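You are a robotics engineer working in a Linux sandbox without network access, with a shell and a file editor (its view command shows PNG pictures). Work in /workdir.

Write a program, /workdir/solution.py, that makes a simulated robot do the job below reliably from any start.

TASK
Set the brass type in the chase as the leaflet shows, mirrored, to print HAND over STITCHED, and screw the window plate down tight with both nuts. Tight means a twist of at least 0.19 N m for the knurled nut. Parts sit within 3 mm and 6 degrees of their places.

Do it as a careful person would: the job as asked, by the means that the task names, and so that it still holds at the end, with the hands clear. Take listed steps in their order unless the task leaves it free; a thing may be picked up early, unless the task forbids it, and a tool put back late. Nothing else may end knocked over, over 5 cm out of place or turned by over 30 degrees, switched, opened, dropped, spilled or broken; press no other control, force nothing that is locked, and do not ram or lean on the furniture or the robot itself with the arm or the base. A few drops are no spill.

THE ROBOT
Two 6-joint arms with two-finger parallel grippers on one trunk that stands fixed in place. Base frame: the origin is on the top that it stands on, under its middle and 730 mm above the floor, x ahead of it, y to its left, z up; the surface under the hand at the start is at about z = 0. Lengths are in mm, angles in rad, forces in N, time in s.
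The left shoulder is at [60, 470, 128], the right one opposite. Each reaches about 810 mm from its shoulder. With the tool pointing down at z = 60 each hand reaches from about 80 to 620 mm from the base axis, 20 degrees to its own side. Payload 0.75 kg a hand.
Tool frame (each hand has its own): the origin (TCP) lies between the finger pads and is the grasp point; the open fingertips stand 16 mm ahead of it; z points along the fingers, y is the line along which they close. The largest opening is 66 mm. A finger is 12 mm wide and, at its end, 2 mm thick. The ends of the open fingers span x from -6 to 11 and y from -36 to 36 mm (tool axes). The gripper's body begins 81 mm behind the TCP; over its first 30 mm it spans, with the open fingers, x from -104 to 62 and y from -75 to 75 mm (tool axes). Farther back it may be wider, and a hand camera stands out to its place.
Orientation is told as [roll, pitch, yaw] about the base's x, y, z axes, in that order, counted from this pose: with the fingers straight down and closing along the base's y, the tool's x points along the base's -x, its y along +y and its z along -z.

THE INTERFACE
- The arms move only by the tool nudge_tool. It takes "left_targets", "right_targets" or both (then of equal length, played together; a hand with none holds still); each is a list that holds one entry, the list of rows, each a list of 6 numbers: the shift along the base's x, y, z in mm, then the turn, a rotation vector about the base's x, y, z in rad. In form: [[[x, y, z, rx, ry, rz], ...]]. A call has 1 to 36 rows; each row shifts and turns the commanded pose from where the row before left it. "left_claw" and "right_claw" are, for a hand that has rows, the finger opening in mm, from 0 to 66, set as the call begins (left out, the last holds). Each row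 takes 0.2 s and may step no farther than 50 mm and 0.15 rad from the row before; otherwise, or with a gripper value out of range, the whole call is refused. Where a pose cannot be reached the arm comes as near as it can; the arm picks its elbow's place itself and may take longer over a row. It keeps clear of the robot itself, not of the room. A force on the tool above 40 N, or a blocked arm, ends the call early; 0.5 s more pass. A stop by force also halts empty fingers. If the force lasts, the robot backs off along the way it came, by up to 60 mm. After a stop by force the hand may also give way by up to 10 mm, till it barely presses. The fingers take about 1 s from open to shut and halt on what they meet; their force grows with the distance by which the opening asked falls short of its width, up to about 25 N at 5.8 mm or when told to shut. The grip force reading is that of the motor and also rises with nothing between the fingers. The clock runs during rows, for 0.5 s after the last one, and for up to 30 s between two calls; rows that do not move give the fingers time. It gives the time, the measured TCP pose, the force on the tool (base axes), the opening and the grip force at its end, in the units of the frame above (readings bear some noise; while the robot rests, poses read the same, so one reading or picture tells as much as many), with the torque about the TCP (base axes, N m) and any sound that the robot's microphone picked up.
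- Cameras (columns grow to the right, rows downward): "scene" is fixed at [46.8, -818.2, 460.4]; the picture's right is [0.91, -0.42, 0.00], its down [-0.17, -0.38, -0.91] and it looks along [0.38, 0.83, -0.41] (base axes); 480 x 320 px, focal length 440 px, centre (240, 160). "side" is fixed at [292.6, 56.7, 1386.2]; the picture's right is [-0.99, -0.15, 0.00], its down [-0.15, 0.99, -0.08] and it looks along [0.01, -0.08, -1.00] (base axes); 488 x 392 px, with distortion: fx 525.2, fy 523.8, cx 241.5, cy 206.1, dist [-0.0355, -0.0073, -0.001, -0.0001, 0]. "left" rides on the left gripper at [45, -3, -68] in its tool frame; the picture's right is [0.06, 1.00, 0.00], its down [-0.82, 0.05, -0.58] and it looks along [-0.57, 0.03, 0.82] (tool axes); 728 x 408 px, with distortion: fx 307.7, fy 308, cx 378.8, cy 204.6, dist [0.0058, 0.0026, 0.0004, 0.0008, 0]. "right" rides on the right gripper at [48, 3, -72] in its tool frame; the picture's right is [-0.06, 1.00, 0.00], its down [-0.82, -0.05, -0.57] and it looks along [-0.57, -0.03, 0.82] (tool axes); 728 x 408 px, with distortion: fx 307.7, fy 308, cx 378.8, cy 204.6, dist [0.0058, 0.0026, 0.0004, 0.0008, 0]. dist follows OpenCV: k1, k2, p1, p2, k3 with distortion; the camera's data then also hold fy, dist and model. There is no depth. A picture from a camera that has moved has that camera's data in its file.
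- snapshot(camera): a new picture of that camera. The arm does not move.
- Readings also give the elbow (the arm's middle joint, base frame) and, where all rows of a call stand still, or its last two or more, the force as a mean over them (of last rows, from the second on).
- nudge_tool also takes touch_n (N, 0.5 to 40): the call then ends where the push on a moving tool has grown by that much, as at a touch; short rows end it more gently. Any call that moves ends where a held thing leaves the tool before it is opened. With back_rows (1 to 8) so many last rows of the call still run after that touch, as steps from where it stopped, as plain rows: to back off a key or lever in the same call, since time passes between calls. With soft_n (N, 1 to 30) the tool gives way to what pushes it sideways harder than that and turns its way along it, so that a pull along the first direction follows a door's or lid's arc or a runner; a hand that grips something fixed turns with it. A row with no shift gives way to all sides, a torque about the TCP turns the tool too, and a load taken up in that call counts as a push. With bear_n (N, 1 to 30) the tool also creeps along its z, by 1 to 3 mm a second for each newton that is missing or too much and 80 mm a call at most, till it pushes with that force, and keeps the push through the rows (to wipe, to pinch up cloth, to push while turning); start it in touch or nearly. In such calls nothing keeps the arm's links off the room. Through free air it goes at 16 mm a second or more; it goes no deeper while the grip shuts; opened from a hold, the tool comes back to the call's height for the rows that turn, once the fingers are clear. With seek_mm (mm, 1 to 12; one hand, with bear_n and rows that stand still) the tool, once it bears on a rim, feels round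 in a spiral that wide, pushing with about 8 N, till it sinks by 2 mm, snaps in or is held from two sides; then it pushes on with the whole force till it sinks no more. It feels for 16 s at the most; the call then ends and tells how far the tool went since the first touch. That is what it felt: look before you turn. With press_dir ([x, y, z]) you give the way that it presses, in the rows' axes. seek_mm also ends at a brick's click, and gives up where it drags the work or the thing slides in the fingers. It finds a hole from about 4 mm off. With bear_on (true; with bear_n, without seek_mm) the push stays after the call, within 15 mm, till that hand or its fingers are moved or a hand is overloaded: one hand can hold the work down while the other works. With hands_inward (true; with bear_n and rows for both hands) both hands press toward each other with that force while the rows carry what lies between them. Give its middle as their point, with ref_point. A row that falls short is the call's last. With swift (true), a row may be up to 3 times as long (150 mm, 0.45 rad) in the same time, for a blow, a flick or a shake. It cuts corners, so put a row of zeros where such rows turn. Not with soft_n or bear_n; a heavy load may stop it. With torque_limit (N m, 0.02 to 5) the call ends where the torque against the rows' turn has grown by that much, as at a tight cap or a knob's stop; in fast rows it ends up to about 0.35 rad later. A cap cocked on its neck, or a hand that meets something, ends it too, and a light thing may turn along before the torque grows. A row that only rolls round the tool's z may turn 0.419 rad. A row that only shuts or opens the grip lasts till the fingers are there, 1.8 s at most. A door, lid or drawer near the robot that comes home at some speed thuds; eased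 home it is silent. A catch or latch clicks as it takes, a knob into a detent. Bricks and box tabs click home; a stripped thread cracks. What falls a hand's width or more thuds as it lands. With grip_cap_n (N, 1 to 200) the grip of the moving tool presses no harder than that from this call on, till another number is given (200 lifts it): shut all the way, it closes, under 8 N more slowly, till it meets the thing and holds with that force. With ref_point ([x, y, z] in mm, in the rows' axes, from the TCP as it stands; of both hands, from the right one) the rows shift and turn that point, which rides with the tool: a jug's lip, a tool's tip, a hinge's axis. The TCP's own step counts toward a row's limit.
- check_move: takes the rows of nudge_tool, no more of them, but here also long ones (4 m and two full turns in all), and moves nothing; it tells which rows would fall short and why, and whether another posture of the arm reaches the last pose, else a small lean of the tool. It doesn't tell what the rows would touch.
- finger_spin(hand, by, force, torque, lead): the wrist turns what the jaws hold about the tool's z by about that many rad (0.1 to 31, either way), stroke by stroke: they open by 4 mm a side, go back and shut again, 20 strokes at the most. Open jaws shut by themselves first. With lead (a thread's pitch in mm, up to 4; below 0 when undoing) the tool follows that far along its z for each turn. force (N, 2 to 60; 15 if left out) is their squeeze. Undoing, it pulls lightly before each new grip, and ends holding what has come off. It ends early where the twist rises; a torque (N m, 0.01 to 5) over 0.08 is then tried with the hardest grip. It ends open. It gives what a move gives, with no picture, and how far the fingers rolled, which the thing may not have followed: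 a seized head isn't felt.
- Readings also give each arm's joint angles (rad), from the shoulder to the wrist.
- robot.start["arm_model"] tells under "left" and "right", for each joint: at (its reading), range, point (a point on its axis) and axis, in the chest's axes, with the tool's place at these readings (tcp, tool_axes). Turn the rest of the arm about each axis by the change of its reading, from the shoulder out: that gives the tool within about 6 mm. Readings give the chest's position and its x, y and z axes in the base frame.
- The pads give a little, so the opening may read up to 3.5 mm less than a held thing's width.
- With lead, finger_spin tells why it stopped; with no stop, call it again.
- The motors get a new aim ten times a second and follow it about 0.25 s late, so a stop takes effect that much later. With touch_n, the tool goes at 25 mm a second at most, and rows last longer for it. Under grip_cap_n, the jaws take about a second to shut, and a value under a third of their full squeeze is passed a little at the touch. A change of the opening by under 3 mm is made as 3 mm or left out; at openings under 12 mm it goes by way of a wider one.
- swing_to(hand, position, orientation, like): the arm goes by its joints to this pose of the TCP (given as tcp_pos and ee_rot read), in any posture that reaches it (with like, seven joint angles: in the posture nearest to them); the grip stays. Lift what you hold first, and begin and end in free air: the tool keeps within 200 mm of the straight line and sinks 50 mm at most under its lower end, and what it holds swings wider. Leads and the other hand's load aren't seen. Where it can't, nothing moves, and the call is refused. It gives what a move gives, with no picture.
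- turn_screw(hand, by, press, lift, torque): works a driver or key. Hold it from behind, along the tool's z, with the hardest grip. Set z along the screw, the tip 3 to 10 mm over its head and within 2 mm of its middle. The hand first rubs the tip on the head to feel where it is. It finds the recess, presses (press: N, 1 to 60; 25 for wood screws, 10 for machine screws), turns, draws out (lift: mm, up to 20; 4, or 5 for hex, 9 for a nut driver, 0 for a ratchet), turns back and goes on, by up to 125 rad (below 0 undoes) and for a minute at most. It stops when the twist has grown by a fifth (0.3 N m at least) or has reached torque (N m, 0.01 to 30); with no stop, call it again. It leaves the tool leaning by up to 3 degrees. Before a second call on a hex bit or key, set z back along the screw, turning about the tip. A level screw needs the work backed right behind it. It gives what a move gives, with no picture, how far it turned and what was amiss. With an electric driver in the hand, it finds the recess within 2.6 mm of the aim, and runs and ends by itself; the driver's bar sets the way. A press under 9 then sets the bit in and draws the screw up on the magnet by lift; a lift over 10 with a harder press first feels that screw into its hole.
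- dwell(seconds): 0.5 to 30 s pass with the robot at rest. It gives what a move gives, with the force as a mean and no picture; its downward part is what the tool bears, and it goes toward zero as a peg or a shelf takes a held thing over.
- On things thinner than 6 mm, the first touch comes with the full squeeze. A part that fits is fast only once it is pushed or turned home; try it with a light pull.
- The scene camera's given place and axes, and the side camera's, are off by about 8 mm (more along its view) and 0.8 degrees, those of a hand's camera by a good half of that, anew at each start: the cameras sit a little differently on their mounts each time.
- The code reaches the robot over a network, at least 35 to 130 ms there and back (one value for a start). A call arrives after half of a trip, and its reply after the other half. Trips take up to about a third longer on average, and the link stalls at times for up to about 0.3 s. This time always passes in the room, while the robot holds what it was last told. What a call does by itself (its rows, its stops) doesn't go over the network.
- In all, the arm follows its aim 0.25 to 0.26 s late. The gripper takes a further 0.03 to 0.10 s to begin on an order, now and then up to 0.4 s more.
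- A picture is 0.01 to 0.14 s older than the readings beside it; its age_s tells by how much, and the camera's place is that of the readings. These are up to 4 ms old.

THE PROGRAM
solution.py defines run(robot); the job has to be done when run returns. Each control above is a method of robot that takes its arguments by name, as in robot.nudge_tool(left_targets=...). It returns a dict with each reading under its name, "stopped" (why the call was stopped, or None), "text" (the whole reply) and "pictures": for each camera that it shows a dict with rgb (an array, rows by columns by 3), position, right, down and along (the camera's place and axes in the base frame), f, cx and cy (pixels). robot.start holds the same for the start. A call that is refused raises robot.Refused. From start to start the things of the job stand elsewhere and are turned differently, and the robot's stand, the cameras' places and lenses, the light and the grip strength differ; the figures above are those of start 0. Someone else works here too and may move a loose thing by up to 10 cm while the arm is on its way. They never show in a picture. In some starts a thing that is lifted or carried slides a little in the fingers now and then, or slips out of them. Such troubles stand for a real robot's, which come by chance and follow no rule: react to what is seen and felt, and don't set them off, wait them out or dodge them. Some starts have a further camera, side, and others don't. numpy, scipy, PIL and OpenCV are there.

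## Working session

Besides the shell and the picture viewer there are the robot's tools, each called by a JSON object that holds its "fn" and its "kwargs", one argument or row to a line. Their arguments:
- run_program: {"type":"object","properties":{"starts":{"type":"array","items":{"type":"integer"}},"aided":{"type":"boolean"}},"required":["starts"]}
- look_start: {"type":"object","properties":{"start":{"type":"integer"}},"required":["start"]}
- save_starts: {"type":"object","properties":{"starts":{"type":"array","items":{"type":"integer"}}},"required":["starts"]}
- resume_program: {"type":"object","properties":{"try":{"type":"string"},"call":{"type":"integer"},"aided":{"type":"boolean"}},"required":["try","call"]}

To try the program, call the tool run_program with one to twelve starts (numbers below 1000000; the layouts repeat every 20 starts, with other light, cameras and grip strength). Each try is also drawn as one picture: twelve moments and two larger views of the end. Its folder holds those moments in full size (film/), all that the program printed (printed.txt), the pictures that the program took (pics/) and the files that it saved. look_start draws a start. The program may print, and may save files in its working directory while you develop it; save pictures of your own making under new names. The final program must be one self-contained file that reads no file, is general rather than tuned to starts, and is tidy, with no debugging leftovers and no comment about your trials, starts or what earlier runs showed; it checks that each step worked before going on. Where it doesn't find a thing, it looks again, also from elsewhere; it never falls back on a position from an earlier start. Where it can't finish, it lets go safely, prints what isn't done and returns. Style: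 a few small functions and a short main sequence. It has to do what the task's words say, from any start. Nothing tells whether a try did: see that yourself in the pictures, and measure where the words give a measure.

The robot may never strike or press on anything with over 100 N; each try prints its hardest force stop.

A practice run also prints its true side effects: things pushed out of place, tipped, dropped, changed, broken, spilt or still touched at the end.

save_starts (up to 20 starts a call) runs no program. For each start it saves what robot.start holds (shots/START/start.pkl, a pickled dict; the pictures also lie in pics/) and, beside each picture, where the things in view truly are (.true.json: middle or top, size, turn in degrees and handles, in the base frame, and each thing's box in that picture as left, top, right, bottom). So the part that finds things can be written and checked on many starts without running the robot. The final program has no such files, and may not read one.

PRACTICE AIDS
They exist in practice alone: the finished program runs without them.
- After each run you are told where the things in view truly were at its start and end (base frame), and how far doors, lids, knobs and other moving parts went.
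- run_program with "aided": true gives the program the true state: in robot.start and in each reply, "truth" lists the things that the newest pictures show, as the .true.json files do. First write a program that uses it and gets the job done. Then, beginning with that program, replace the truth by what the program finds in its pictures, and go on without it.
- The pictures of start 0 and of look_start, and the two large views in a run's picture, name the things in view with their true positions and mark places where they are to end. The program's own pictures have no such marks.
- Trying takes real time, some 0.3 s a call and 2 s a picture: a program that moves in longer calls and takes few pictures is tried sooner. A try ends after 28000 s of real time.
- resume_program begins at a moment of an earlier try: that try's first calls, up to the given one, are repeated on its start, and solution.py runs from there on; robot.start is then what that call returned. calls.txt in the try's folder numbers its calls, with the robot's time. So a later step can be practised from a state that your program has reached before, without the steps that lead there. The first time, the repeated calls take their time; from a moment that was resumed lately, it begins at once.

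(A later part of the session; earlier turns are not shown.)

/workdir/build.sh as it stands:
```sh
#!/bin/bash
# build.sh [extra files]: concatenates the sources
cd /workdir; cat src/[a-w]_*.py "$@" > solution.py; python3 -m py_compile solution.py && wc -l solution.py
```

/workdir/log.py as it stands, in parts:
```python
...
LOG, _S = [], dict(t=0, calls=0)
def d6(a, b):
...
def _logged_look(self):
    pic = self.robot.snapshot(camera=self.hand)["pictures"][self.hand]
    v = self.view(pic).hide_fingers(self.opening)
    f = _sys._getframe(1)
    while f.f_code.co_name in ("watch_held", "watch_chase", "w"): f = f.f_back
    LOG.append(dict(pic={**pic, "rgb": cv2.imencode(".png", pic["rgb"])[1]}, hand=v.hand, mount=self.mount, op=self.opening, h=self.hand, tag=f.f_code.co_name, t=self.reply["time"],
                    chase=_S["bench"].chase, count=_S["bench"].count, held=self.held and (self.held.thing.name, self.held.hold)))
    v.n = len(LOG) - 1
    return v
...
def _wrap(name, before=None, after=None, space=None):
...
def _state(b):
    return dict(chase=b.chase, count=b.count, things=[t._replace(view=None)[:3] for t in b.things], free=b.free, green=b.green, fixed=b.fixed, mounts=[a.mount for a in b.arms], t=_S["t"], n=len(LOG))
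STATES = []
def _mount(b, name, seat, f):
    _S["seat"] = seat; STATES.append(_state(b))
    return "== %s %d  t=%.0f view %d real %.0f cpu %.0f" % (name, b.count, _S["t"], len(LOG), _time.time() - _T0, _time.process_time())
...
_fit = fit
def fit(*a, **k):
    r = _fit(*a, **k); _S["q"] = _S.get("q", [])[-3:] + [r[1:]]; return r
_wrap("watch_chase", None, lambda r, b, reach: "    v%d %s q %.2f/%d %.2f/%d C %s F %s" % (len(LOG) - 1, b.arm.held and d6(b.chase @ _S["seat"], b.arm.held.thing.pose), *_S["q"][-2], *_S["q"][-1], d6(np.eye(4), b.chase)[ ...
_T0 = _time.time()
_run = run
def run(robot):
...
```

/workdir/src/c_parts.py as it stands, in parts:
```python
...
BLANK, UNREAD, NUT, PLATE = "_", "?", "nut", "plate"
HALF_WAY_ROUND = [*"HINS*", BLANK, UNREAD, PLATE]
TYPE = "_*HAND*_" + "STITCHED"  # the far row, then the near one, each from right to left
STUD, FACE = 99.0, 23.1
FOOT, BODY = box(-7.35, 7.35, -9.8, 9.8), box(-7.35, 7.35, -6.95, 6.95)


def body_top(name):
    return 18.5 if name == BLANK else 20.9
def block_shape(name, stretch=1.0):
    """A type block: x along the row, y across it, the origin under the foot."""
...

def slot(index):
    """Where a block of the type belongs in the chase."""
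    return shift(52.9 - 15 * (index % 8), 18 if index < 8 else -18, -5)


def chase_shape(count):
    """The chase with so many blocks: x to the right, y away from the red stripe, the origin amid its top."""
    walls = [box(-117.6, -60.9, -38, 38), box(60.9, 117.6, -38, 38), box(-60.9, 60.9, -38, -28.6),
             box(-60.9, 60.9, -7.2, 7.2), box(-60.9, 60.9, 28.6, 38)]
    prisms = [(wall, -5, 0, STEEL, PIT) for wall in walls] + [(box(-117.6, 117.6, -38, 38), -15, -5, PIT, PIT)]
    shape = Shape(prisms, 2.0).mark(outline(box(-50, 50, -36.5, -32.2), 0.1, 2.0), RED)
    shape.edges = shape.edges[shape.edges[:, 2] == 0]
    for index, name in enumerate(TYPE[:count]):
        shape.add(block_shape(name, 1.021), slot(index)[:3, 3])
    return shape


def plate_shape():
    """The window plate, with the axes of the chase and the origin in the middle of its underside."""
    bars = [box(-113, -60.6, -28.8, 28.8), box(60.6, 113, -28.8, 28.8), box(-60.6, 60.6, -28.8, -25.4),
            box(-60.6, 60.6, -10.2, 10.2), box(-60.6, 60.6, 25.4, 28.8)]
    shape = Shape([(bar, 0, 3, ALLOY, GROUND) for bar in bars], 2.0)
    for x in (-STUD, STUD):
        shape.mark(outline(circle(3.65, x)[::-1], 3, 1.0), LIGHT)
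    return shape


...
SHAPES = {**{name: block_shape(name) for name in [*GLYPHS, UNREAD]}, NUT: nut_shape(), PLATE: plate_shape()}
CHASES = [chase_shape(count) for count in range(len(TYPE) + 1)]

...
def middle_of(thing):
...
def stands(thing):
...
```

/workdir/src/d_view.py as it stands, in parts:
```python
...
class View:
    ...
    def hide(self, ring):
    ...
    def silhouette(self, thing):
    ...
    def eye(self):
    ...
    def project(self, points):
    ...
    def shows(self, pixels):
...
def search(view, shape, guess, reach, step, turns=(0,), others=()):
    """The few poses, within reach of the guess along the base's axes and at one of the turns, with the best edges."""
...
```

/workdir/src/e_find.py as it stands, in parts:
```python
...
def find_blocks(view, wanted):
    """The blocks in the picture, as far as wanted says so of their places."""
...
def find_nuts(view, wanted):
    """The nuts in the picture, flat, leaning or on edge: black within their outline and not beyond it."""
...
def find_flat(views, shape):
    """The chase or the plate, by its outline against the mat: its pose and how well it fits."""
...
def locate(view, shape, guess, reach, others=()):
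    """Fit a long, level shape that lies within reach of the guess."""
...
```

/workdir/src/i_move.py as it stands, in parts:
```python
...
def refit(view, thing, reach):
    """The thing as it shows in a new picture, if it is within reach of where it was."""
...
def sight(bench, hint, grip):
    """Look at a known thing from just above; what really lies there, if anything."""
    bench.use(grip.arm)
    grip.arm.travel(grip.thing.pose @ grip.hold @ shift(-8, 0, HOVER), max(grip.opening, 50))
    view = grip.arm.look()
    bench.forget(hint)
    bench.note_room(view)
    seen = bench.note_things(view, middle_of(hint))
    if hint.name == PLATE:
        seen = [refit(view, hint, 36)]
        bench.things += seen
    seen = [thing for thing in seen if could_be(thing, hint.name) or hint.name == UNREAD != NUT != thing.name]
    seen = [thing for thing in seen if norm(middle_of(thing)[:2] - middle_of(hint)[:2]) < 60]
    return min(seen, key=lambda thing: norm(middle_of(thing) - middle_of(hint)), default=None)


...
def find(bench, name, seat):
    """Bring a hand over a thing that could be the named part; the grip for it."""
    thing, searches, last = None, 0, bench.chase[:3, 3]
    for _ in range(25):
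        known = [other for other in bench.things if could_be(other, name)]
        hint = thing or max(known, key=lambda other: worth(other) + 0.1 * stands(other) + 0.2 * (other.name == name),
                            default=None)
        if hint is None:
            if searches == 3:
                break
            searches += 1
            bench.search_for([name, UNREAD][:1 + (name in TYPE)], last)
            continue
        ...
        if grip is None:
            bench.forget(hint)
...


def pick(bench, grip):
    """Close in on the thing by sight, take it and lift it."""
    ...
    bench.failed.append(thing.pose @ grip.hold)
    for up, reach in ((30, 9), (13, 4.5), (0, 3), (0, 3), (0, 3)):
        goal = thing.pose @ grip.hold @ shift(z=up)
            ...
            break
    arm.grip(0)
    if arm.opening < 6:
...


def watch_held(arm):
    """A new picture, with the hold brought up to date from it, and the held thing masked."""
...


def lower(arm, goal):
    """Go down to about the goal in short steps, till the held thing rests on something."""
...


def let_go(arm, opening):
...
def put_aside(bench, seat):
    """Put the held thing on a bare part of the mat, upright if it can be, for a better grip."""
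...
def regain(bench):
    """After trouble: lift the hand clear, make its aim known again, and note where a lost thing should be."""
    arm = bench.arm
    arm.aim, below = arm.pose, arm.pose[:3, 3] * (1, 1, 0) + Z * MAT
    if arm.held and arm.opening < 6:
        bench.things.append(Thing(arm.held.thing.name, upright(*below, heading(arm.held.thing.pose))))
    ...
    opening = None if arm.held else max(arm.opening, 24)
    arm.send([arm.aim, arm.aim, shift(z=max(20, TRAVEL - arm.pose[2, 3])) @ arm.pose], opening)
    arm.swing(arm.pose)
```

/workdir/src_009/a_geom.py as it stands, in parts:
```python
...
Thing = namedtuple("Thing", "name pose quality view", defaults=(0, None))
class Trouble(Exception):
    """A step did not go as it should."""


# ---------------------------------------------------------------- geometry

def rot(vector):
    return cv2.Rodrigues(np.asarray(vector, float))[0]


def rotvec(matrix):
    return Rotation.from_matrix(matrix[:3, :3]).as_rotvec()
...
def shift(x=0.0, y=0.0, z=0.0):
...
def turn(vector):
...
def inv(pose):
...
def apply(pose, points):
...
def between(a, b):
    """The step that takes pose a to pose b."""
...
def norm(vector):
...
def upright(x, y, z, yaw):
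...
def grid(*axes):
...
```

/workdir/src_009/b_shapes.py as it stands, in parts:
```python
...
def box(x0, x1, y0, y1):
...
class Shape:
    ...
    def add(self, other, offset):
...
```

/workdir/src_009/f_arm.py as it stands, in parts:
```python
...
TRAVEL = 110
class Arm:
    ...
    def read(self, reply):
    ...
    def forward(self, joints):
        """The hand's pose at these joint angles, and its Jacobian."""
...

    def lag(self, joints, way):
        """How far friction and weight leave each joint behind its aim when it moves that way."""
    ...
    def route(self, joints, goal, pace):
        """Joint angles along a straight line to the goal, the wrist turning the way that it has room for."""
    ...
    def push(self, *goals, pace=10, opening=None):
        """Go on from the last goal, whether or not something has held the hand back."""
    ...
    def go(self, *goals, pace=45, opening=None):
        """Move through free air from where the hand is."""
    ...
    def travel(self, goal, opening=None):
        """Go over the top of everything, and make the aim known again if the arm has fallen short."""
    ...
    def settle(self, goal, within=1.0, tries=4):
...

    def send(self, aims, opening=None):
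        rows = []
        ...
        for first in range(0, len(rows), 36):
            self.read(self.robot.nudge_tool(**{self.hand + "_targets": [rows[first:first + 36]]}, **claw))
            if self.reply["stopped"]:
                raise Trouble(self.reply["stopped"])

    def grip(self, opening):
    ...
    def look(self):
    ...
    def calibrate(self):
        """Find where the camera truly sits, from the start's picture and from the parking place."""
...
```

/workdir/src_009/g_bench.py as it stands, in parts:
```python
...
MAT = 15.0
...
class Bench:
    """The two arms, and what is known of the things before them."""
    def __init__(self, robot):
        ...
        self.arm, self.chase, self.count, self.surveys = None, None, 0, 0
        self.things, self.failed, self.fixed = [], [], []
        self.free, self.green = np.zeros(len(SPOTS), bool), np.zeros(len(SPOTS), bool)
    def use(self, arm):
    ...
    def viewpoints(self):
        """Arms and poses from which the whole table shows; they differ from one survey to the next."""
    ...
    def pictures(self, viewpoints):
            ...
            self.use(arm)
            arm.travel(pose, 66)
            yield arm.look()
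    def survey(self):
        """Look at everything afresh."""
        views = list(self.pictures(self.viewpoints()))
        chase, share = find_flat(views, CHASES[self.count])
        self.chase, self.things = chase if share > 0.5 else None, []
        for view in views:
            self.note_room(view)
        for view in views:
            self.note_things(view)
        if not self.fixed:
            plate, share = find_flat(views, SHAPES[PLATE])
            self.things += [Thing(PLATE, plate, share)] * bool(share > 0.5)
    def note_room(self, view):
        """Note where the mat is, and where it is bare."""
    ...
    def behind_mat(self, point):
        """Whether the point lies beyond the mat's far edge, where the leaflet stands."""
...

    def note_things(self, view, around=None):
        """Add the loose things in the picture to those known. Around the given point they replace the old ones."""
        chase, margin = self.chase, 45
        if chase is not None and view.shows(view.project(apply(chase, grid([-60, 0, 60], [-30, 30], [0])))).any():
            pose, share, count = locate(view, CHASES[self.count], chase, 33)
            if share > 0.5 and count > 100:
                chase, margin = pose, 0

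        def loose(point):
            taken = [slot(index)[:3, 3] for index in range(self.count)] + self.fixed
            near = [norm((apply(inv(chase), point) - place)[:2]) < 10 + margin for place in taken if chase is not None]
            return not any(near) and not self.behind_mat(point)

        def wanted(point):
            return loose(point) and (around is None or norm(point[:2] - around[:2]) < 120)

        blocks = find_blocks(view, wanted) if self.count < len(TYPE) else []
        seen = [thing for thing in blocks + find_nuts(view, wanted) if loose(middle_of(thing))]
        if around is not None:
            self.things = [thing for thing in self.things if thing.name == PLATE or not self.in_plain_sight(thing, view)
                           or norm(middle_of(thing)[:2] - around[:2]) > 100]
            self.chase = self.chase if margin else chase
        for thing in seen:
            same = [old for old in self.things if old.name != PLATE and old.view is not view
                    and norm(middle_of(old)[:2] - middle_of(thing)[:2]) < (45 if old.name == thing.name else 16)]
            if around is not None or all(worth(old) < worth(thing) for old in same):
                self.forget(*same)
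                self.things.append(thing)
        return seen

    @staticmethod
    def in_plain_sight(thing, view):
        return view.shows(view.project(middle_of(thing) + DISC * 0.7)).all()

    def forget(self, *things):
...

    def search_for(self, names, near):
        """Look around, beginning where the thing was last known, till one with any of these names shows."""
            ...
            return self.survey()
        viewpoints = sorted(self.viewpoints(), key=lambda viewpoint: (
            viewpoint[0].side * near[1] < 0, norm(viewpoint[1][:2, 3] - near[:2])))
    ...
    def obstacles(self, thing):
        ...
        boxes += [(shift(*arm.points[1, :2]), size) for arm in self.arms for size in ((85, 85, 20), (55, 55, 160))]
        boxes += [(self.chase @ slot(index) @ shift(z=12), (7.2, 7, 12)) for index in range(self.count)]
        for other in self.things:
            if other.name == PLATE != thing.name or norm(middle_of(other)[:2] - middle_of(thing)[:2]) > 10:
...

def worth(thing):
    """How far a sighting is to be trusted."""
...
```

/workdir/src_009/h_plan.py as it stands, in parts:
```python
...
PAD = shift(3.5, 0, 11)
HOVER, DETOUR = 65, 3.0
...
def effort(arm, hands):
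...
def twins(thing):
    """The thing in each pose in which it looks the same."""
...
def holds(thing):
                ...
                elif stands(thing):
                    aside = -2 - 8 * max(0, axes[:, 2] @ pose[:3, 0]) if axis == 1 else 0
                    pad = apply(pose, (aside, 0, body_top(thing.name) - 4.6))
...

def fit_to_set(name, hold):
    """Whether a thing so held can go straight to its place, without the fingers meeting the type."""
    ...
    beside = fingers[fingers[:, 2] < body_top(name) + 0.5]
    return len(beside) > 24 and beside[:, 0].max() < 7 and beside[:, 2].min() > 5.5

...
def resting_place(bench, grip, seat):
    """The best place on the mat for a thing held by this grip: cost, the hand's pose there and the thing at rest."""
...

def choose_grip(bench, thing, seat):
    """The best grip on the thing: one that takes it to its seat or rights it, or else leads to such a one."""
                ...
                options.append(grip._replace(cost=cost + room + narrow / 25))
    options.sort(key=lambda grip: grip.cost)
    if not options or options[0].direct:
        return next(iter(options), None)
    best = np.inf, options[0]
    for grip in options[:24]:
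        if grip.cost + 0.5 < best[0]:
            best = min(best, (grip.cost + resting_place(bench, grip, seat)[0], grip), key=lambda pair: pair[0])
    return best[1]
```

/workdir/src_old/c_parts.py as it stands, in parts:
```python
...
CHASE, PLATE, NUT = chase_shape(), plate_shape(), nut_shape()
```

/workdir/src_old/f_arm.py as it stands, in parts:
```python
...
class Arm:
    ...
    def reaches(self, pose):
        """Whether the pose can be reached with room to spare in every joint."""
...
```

View /workdir/view/a.png

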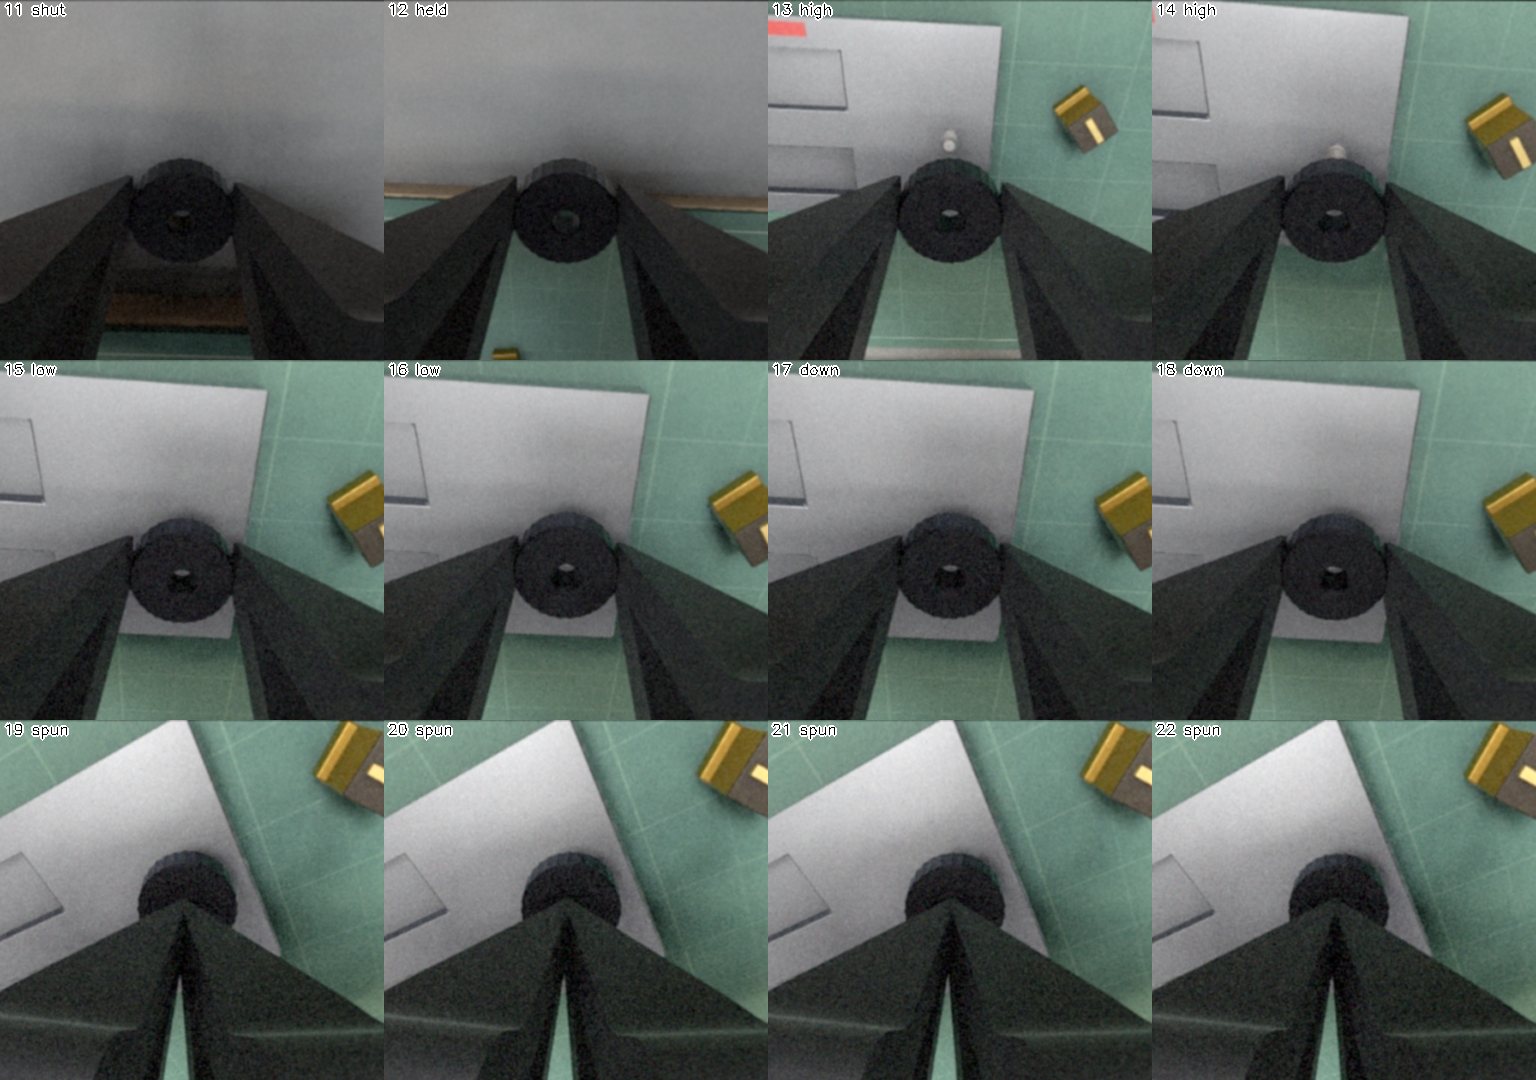

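```bash
cd /workdir && cat > ed.py <<'E'
def sub(f,a,b):
    f='/workdir/src/'+f; s=open(f).read(); assert s.count(a)==1,(f,a,s.count(a)); open(f,'w').write(s.replace(a,b))
def cut(f,a,b,new):
    """replace from marker a up to (not incl.) marker b (None = end)"""
    f='/workdir/src/'+f; s=open(f).read(); i=s.index(a); j=len(s) if b is None else s.index(b,i+1); open(f,'w').write(s[:i]+new+s[j:])
E
python3 - <<'E'
from ed import *
sub('c_parts.py','''TYPE = "_*HAND*_" + "STITCHED"  # the far row, then the near one, each from right to left
STUD, FACE = 99.0, 23.1
''','''TYPE = "_*HAND*_" + "STITCHED"  # the far row, then the near one, each from right to left
STUD, FACE = 99.0, 23.1
PARTS = [*TYPE, PLATE, NUT, NUT]
SEATS = [shift(52.9 - 15 * k, y, -5) for y in (18, -18) for k in range(8)]  # each part's pose in the chase
SEATS += [shift(), shift(STUD, 0, 7.5), shift(-STUD, 0, 7.5)]
''')
cut('c_parts.py','def slot(','def chase_shape','')
sub('c_parts.py','The chase with so many blocks:','The chase with so many parts:')
sub('c_parts.py','''    for index, name in enumerate(TYPE[:count]):
        shape.add(block_shape(name, 1.021), slot(index)[:3, 3])''','''    for name, seat in zip(PARTS[:count], SEATS):
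        shape.add(block_shape(name, 1.021) if name in TYPE else SHAPES[name], seat[:3, 3])''')
sub('c_parts.py','range(len(TYPE) + 1)','range(len(PARTS) + 1)')
sub('c_parts.py','''box(-60.6, 60.6, -28.8, -25.4),
            box(-60.6, 60.6, -10.2, 10.2), box(-60.6, 60.6, 25.4, 28.8)]''','''box(-60.6, 60.6, -28.8, -25.5),
            box(-60.6, 60.6, -10.4, 10.4), box(-60.6, 60.6, 25.5, 28.8)]''')

sub('f_arm.py','''    def lag(self''','''    def reaches(self, *goals):
        """Whether the hand gets to the last of these poses without meeting the robot itself."""
        if min(norm(goals[-1][:2, 3] - post) for post in (self.points[1, :2], 0)) > 260:
            return True
        poses = [self.aim, *[self.forward(joints)[0] for joints in self.route(self.joints, goals[0], 45)][3::4], *goals]
        rows = [between(a, b).tolist() for a, b in zip(poses, poses[1:])]
        short = self.robot.check_move(**{self.hand + "_targets": [rows]})["text"].split("(")[0]
        return str(len(rows)) not in short.replace(",", " ").split()

    def lag(self''')
sub('f_arm.py','''    def send(self, aims, opening=None):''','''    def send(self, aims, opening=None, **options):''')
sub('f_arm.py','''**claw))
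''','''**claw, **options))
''')
sub('f_arm.py','''            if self.reply["stopped"]:
''','''            if self.reply["stopped"]:
                self.aim = self.pose
''')

sub('g_bench.py','self.things, self.failed, self.fixed = [], [], []','self.things, self.failed = [], []')
sub('g_bench.py','arm.travel(pose, 66)','arm.travel(pose, None if arm.held else 66)')
sub('g_bench.py','        if not self.fixed:\n','        if self.count <= len(TYPE):\n')
cut('g_bench.py','    def note_things','    @staticmethod','''    def note_things(self, view, around=None):
        """Add the loose things in the picture to those known. Around the given point they replace the old ones."""
        chase, margin = self.chase, 45
        if view.shows(view.project(apply(chase, grid([-100, -50, 0, 50, 100], [-30, 30], [0])))).any():
            pose, share, count = locate(view, CHASES[self.count], chase, 33)
            if share > 0.55 and count > 100:
                chase, margin = pose, 0

        def loose(point):
            mounted = [seat[:3, 3] for name, seat in zip(PARTS[:self.count], SEATS) if name != PLATE]
            return not self.behind_mat(point) and all(norm((apply(inv(chase), point) - place)[:2]) > 10 + margin
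                                                      for place in mounted)

        def wanted(point):
            return loose(point) and (around is None or norm(point[:2] - around[:2]) < 120)

        blocks = find_blocks(view, wanted) if self.count < len(TYPE) else []
        seen = [thing for thing in blocks + find_nuts(view, wanted) if loose(middle_of(thing))]
        unmatched = [thing for thing in self.things if thing.name != PLATE]
        for thing in sorted(seen, key=lambda new: min([apart(new, old) for old in unmatched], default=0)):
            old = min(unmatched, key=lambda old: apart(thing, old), default=None)
            if old is not None and apart(thing, old) < 45:
                unmatched = [other for other in unmatched if other is not old]
                if around is None and worth(old) > worth(thing):
                    continue
                self.forget(old)
            self.things.append(thing)
        if around is not None:
            self.forget(*[old for old in unmatched if self.in_plain_sight(old, view)
                          and norm(middle_of(old)[:2] - around[:2]) < 100])
            self.chase = chase
        return seen

''')
sub('g_bench.py','''        chase, share = find_flat(views, CHASES[self.count])
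        self.chase, self.things = chase if share > 0.5 else None, []
''','''        chase, share = find_flat(views, CHASES[self.count])
        if share < 0.55:
            raise Trouble("the chase was not found")
        self.chase, self.things = chase, []
''')
sub('g_bench.py','''        boxes += [(self.chase @ slot(index) @ shift(z=12), (7.2, 7, 12)) for index in range(self.count)]
''','''        boxes += [(self.chase @ seat @ shift(z=12), (7.5, 7, 12)) for seat in SEATS[:min(self.count, len(TYPE))]]
        boxes += [(self.chase @ shift(x, 0, 6), (3, 3, 7)) for x in (-STUD, STUD)]
''')
sub('g_bench.py','''def worth(thing):''','''def apart(a, b):
    """How unlikely it is that two sightings are of the same thing."""
    return norm(middle_of(a)[:2] - middle_of(b)[:2]) + 29 * (a.name != b.name)


def worth(thing):''')

sub('h_plan.py','aside = -2 - 8 *','aside = -2.8 - 8 *')
sub('h_plan.py','''def fit_to_set(name, hold):''','''def fit_to_set(name, hold, slack=0):''')
sub('h_plan.py','''    return len(beside) > 24 and beside[:, 0].max() < 7 and beside[:, 2].min() > 5.5''',
'''    return len(beside) > 36 and beside[:, 0].max() < 6.5 + slack and beside[:, 2].min() > 5.5''')
cut('h_plan.py','''    options.sort(key''',None,'''    options.sort(key=lambda grip: grip.cost)
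    best = np.inf, None
    for count, grip in enumerate(filter(reachable, options)):
        if grip.cost + 0.5 * (not grip.direct) >= best[0] or count == 24:
            break
        onward = 0 if grip.direct else min(resting_place(bench, grip, seat)[0], 99)
        best = min(best, (grip.cost + onward, grip), key=lambda pair: pair[0])
    return best[1]
''')
sub('h_plan.py','''def choose_grip(''','''def reachable(grip):
    hand = grip.thing.pose @ grip.hold
    return grip.arm.reaches(hand @ shift(z=HOVER), hand @ shift(z=-4))


def choose_grip(''')

sub('i_move.py','''    bench.forget(hint)
    bench.note_room(view)
    seen = bench.note_things(view, middle_of(hint))
''','''    bench.note_room(view)
    seen = bench.note_things(view, middle_of(hint))
    bench.forget(hint)
''')
sub('i_move.py','''        hint = thing or max(known, key=lambda other: worth(other) + 0.1 * stands(other) + 0.2 * (other.name == name),
                            default=None)
''','''        hint = thing or max(known, default=None, key=lambda other: (
            worth(other) + 0.1 * stands(other) + 0.2 * (other.name == name)
            - norm(middle_of(other) - (bench.chase @ seat)[:3, 3]) / 2000))
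''')
cut('i_move.py','''    for up, reach in ((30''','''    arm.grip(0)''','''    up, reach = 18, 9
    for _ in range(6):
        goal = thing.pose @ grip.hold @ shift(z=up)
        arm.go(goal, pace=20 if reach > 5 else 9, opening=grip.opening)
        arm.settle(goal, 2 if up else 1.2, 2)
        thing = refit(arm.look(), thing, reach)
        off = abs((inv(thing.pose @ grip.hold) @ arm.pose)[:3, 3])
        if (off < (1.4, 2.5, 1.8)).all():
            break
        up, reach = 0 if off[1] < 3 and off[0] < 5 else min(up, 14), 4.5
    if (off > (3.5, 4, 3.5)).any():
        raise Trouble(f"the hand does not get to the {title(thing.name)}")
''')
cut('i_move.py','def watch_held','def lower','''def watch_held(arm, others=()):
    """A new picture, with the hold brought up to date from it, and the held thing masked."""
    view, thing = arm.look(), arm.held.thing
    if arm.opening < 6:
        raise Trouble(f"the {title(thing.name)} is not in the fingers")
    shape, known, axes = SHAPES[thing.name], view.hand @ inv(arm.held.hold), view.hand[:3, :3]
    spread = np.array([.5, .2, .5, .004, .012, .0002 if thing.name == NUT else .004])
    spread[3] *= 1 + 3 * (thing.name in (NUT, PLATE))
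    pose, share, count = fit(view, shape, known, spread, others, (3, 2, 2), axes)
    pad, best = view.hand @ inv(PAD), 1.3 * share * count
    for lean in (0, 0.2, -0.2, 0.45, -0.45)[:1 if thing.name == BLANK else 5]:
        if share > 0.65:
            break
        guess = search(view, shape, pad @ turn(Y * lean) @ inv(pad) @ known, (6, 6, 6), 1.5, others=others)[0]
        result = fit(view, shape, guess, 5 * spread, others, (4, 3, 2, 2), axes)
        if result[1] * result[2] > best and abs((inv(known) @ result[0])[:3, 3] @ (inv(known) @ view.hand)[:3, 1]) < 2.5:
            (pose, share, count), best = result, result[1] * result[2]
    arm.held = arm.held._replace(thing=thing._replace(pose=pose, quality=share), hold=inv(pose) @ view.hand)
    if thing.name != PLATE:
        view.hide(view.silhouette(arm.held.thing))
    return view


''')
sub('i_move.py','''    arm.aim, below = arm.pose, arm.pose[:3, 3] * (1, 1, 0) + Z * MAT
''','''    below = arm.pose[:3, 3] * (1, 1, 0) + Z * MAT
''')
sub('i_move.py','''    arm.send([arm.aim, arm.aim, shift(z=max(20, TRAVEL - arm.pose[2, 3])) @ arm.pose], opening)
''','''    arm.send([arm.aim, arm.aim, shift(z=max(20, TRAVEL - arm.pose[2, 3])) @ arm.aim], opening)
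''')
E
cat > src/j_set.py <<'E'


# ---------------------------------------------------------------- setting the parts

def watch_chase(bench, reach):
    """Bring the chase's pose and the hold up to date from one picture."""
    arm, shape = bench.arm, CHASES[bench.count]
    view = watch_held(arm, [(shape, bench.chase)] * (reach < 12)) if arm.held else arm.look()
    held = [(SHAPES[arm.held.thing.name], arm.held.thing.pose)] if arm.held else []
    for wider in (reach, max(reach, 12), 33)[:1 + 2 * (reach < 33)]:
        pose, share, count = locate(view, shape, bench.chase, wider, held)
        if share > 0.5 and count > 60:
            bench.chase = pose
            return view
    raise ChaseLost("the chase is not where it was")


def offset(bench, seat, pose):
    """How far a pose is from the seat: along and about the seat's axes."""
    return between(np.eye(4), inv(bench.chase @ seat) @ pose)


def over(bench, seat, x, y, z, tilt=0.0, yaw=0.0):
    """The hand's pose with the held part this far from its seat, its far edge tilted down."""
    return bench.chase @ seat @ upright(x, y, z, yaw) @ turn(-X * tilt) @ bench.arm.held.hold


def hover(bench, seat, place, tilt, within):
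    """Bring the held part to a place just over its seat, by sight."""
    arm = bench.arm
    for reach in (8, 2, 2, 2, 2):
        arm.go(over(bench, seat, *place, tilt), pace=12)
        arm.settle(over(bench, seat, *place, tilt), min(within), 2)
        watch_chase(bench, reach)
        if (abs(offset(bench, seat, arm.held.thing.pose)[:3] - place) < within).all():
            break


def set_block(bench, seat):
    """Lower the block with one edge of its foot first, sweep it into the corner of the slot, then stand it straight."""
    arm, name = bench.arm, PARTS[bench.count]
    for firm in (0, 1.5, 3):
        hover(bench, seat, (-5.5, -3, 10.5), 0.12, (2.5, 2, 4.5))
        if not fit_to_set(name, arm.held.hold, 2.5):
            break
        arm.go(over(bench, seat, -5, -3, 3, 0.12), pace=4)
        arm.push(over(bench, seat, 2 + firm, -3, 2.5, 0.12), pace=3)
        arm.push(over(bench, seat, 1 + firm, -3, 0, 0.12), over(bench, seat, 1 + firm, 3 + firm, -1, 0.12), pace=3)
        arm.push(over(bench, seat, 1 + firm, 0.5, -1.5), pace=3)
        watch_chase(bench, 2)
        if (abs(offset(bench, seat, arm.held.thing.pose)) < (2.5, 1.5, 2.6, .06, .1, .08)).all():
            let_go(arm, 23)
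            return True
        arm.go(shift(z=12) @ arm.pose, pace=6)
    return False
E
cat > src/w_main.py <<'E'


# ---------------------------------------------------------------- the job

def title(name):
    return {BLANK: "blank", "*": "lozenge", UNREAD: "block", NUT: NUT, PLATE: PLATE}.get(name, name + " block")


def in_place(bench):
    """Whether the part just let go of shows in its seat. If it lies elsewhere, that is noted."""
    name, seat = PARTS[bench.count], SEATS[bench.count]
    view = watch_chase(bench, 8)
    pose, share, _ = fit(view, SHAPES[name], bench.chase @ seat, [2, 2, 2, .02, .02, .04], [(CHASES[bench.count], bench.chase)])
    if share > 0.55 and (abs(offset(bench, seat, pose)) < (2.5, 2, 3, .09, .09, .09)).all():
        return True
    bench.things.append(Thing(name, bench.chase @ seat))
    return False


def ready(bench):
    """Whether the hand holds the next part so that it can put it in."""
    name, seat, held = PARTS[bench.count], SEATS[bench.count], bench.arm.held
    return (held.direct and held.thing.name == name and fit_to_set(name, held.hold, 2.5)
            and effort(bench.arm, over(bench, seat, 0, 0, 0)) < np.inf)


def attempt(bench):
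    """Fetch the next part and put it in, or else put it on the mat for a better grip."""
    name, seat = PARTS[bench.count], SEATS[bench.count]
    if not bench.arm.held:
        pick(bench, find(bench, name, seat))
    if ready(bench):
        bench.arm.travel(over(bench, seat, *((-7, -3, 46, 0.12) if name in TYPE else (0, 0, 45))))
        watch_chase(bench, 33)
        if {PLATE: set_plate, NUT: screw_on}.get(name, set_block)(bench, seat):
            return in_place(bench)
    if bench.arm.held:
        put_aside(bench, seat)
    return False


def mount(bench):
    """Mount the next part, beginning again after trouble."""
    trouble, bench.failed = None, []
    for _ in range(14):
        try:
            if trouble:
                regain(bench)
            if isinstance(trouble, ChaseLost):
                bench.find_chase()
            trouble = None
            if attempt(bench):
                bench.count += 1
                return
        except (Trouble, bench.arm.robot.Refused) as error:
            trouble = error
    raise Unfinished(f"the {title(PARTS[bench.count])} could not be put in")


def run(robot):
    bench = Bench(robot)
    for arm in bench.arms:
        arm.calibrate()
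    bench.survey()
    while bench.count < len(TYPE):
        mount(bench)
E
python3 - <<'E'
from ed import *
sub('a_geom.py','''    """A step did not go as it should."""
''','''    """A step did not go as it should."""


class ChaseLost(Trouble):
    """The chase does not show where it was."""


class Unfinished(Exception):
    """The job cannot be finished."""
''')
sub('g_bench.py','''    def search_for(''','''    def views_near(self, point):
        """Pictures from all viewpoints, beginning with those nearest to the point."""
        return self.pictures(sorted(self.viewpoints(), key=lambda viewpoint: (
            viewpoint[0].side * point[1] < 0, norm(viewpoint[1][:2, 3] - point[:2]))))

    def find_chase(self):
        holder = self.arm
        for view in self.views_near(self.chase[:3, 3]):
            pose, share = find_flat([view], CHASES[self.count])
            if share > 0.6 and view.shows(view.project(apply(pose, grid([-110, 0, 110], [-30, 30], [0])))).mean() > 0.6:
                self.chase = pose
                break
        self.use(holder)

    def search_for(''')
cut('g_bench.py','''        viewpoints = sorted(self.viewpoints()''','''            self.note_room(view)
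            self.note_things(view)
            if any''','''        for view in self.views_near(near):
''')
E
cat > src/k_clamp.py <<'E'


def set_plate(bench, seat):
    return False


def screw_on(bench, seat):
    return False
E
python3 - <<'E'
s=open('/workdir/log.py').read()
s=s.replace('fixed=b.fixed, ','').replace('def _mount(b, name, seat, f):\n    _S["seat"] = seat;','def _mount(b):\n    name = PARTS[b.count]; _S["seat"] = SEATS[b.count];')
s=s.replace('''_T0 = _time.time()
''','''_wrap("in_place", None, lambda r, b: "   IN PLACE %s %s q %.2f/%d" % (r, d6(b.chase @ _S["seat"], _S["fitpose"]), *_S["q"][-1]))
_wrap("regain", lambda b: "   TROUBLE %s" % _sys._getframe(2).f_locals.get("trouble"))
_wrap("find_chase", lambda b: "  FIND CHASE", None, Bench)
_T0 = _time.time()
''').replace('r = _fit(*a, **k); ','r = _fit(*a, **k); _S["fitpose"] = r[0]; ')
s=s.replace('''"    v%d %s q %.2f/%d %.2f/%d C''','''"    v%d %s q %.2f %.2f/%d C''').replace('*_S["q"][-2], *_S["q"][-1], d6','b.arm.held.thing.quality if b.arm.held else 0, *_S["q"][-1], d6')
s=s.replace('in ("watch_held", "watch_chase", "w")','in ("watch_held", "watch_chase", "w", "hover")')
open('/workdir/log.py','w').write(s)
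E
cat p1.py
```

```text
from dev import *
import types,sys
def fake(s):
    st=pickle.load(open(f'shots/{s}/start.pkl','rb')); robot=types.SimpleNamespace(start=st); b=Bench(robot)
    T={}
    import json
    for f in glob.glob(f'shots/{s}/pics/*.true.json'):
        for t in json.load(open(f))['things']: T[(t['name'],*t['centre'])]=t
    for t in T.values():
        P=upright(*t['centre'][:2],t['foot_top_z'][0],np.radians(t['yaw']))
        if 'chase' in t['name']: b.chase=shift(z=15)@P
        elif 'block' in t['name']:
            if t['tilt']: P=P@shift(-10,0,7.2)@turn(Y*PI/2)
            b.things.append(Thing(UNREAD if t['tilt'] else tname(t['name']),P,1))
    c=b.chase[:3,3] if s!=16 else np.array([350,50,30]); b.things.append(Thing(PLATE,upright(c[0]-100,c[1],29,-PI/2)))
    free=(SPOTS[:,0]>c[0]-140+38)&(SPOTS[:,0]<c[0]+190-38)&(abs(SPOTS[:,1]-c[1])<310)
    for pose,size in b.obstacles(Thing(NUT,shift(5000))): free&=norm(np.maximum(abs(apply(inv(pose),SPOTS+Z*10))-size,0)[:,:2])>38
    b.free=free; b.arm=b.arms[0]; return b
if __name__=='__main__':
  for s in eval(sys.argv[1]):
    b=fake(s); out=[]; t0=time.time()
    for i,name in enumerate(TYPE):
        c=[t for t in b.things if t.name==name] or [t for t in b.things if t.name==UNREAD]
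        if not c: out.append(name+':none'); b.count+=1; continue
        t=c[0]; txt=name+':'
        for k in range(4):
            g=choose_grip(b,t,slot(i)); b.forget(t)
            if g is None: txt+='NOGRIP'; break
            b.arm=g.arm; txt+='%s%d(%.1f)'%(g.arm.hand[0],np.degrees(np.arcsin(-g.hold[2,0])) if stands(t) else 99,g.cost)
            if g.direct and stands(t): break
            c,h,t=resting_place(b,g,slot(i))
            if t is None: txt+='NOROOM'; break
            if stands(t): t=t._replace(name=name)
            b.things.append(t)
        out.append(txt); b.count+=1
    print(s,b.chase[:2,3],'%.0fs'%(time.time()-t0),' '.join(out))
```

```bash
cd /workdir && python3 - <<'E'
from ed import *
cut('w_main.py','def in_place','def ready','''def seated(bench, thing):
    """Whether the thing is the next block or the plate, and sits in its place."""
    name, seat = PARTS[bench.count], SEATS[bench.count]
    return thing.name == name != NUT and any(
        (abs(offset(bench, seat, twin.pose)) < (2.5, 2, 3, .09, .09, .09)).all() for twin in twins(thing))


def in_place(bench):
    """Whether the part just let go of shows in its seat. If not, it is noted as a loose thing there."""
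    view = watch_chase(bench, 8)
    thing, others = Thing(PARTS[bench.count], bench.chase @ SEATS[bench.count]), [(CHASES[bench.count], bench.chase)]
    pose, share, _ = fit(view, SHAPES[thing.name], thing.pose, [2, 2, 2, .02, .02, .04], others)
    if share > 0.55 and seated(bench, thing._replace(pose=pose)):
        return True
    bench.things.append(thing._replace(quality=2))
    return False


''')
sub('w_main.py','''        pick(bench, find(bench, name, seat))
''','''        grip = find(bench, name, seat)
        if seated(bench, grip.thing):
            bench.forget(*[thing for thing in bench.things if apart(thing, grip.thing) < 5])
            return True
        pick(bench, grip)
''')
s=open('p1.py').read().replace('slot(i)','SEATS[i]').replace("types.SimpleNamespace(start=st)","types.SimpleNamespace(start=st,check_move=lambda **k:dict(text='every row is in reach'))")
open('p1.py','w').write(s)
E
python3 p1.py "[0,3,12]" && ./build.sh log.py
```

```text
0 [337. -60.] 1s _:r0(0.2) *:r0(0.2) H:l-20(0.5) A:l-20(0.5) N:r0(0.2) D:l-10(0.4) *:none _:r0(0.3) S:r0(0.1) T:r0(0.1) I:l-20(0.5) T:r0(0.2) C:l10(0.6) H:l-10(0.2) E:l0(0.2) D:r-9(3.4)r0(0.2)
3 [302.  -2.] 1s _:l-10(0.2) *:r0(0.2) H:l-10(0.2) A:l0(0.2) N:r0(0.3) D:l-10(0.3) *:none _:r10(0.5) S:r0(0.1) T:r0(0.2) I:l0(0.1) T:r0(0.2) C:l0(0.1) H:l0(0.0) E:l0(0.0) D:l0(0.1)
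12 [303.  10.] 1s _:l-20(2.0) *:r99(1.3)r-9(0.2) H:l0(0.3) A:l0(0.2) N:l0(0.2) D:l0(0.2) *:none _:r0(6.1) S:r-10(0.3) T:r9(0.5) I:l0(0.2) T:r0(0.3) C:l0(0.3) H:l0(4.5) E:l10(0.3) D:l10(0.4)
1441 solution.py
```

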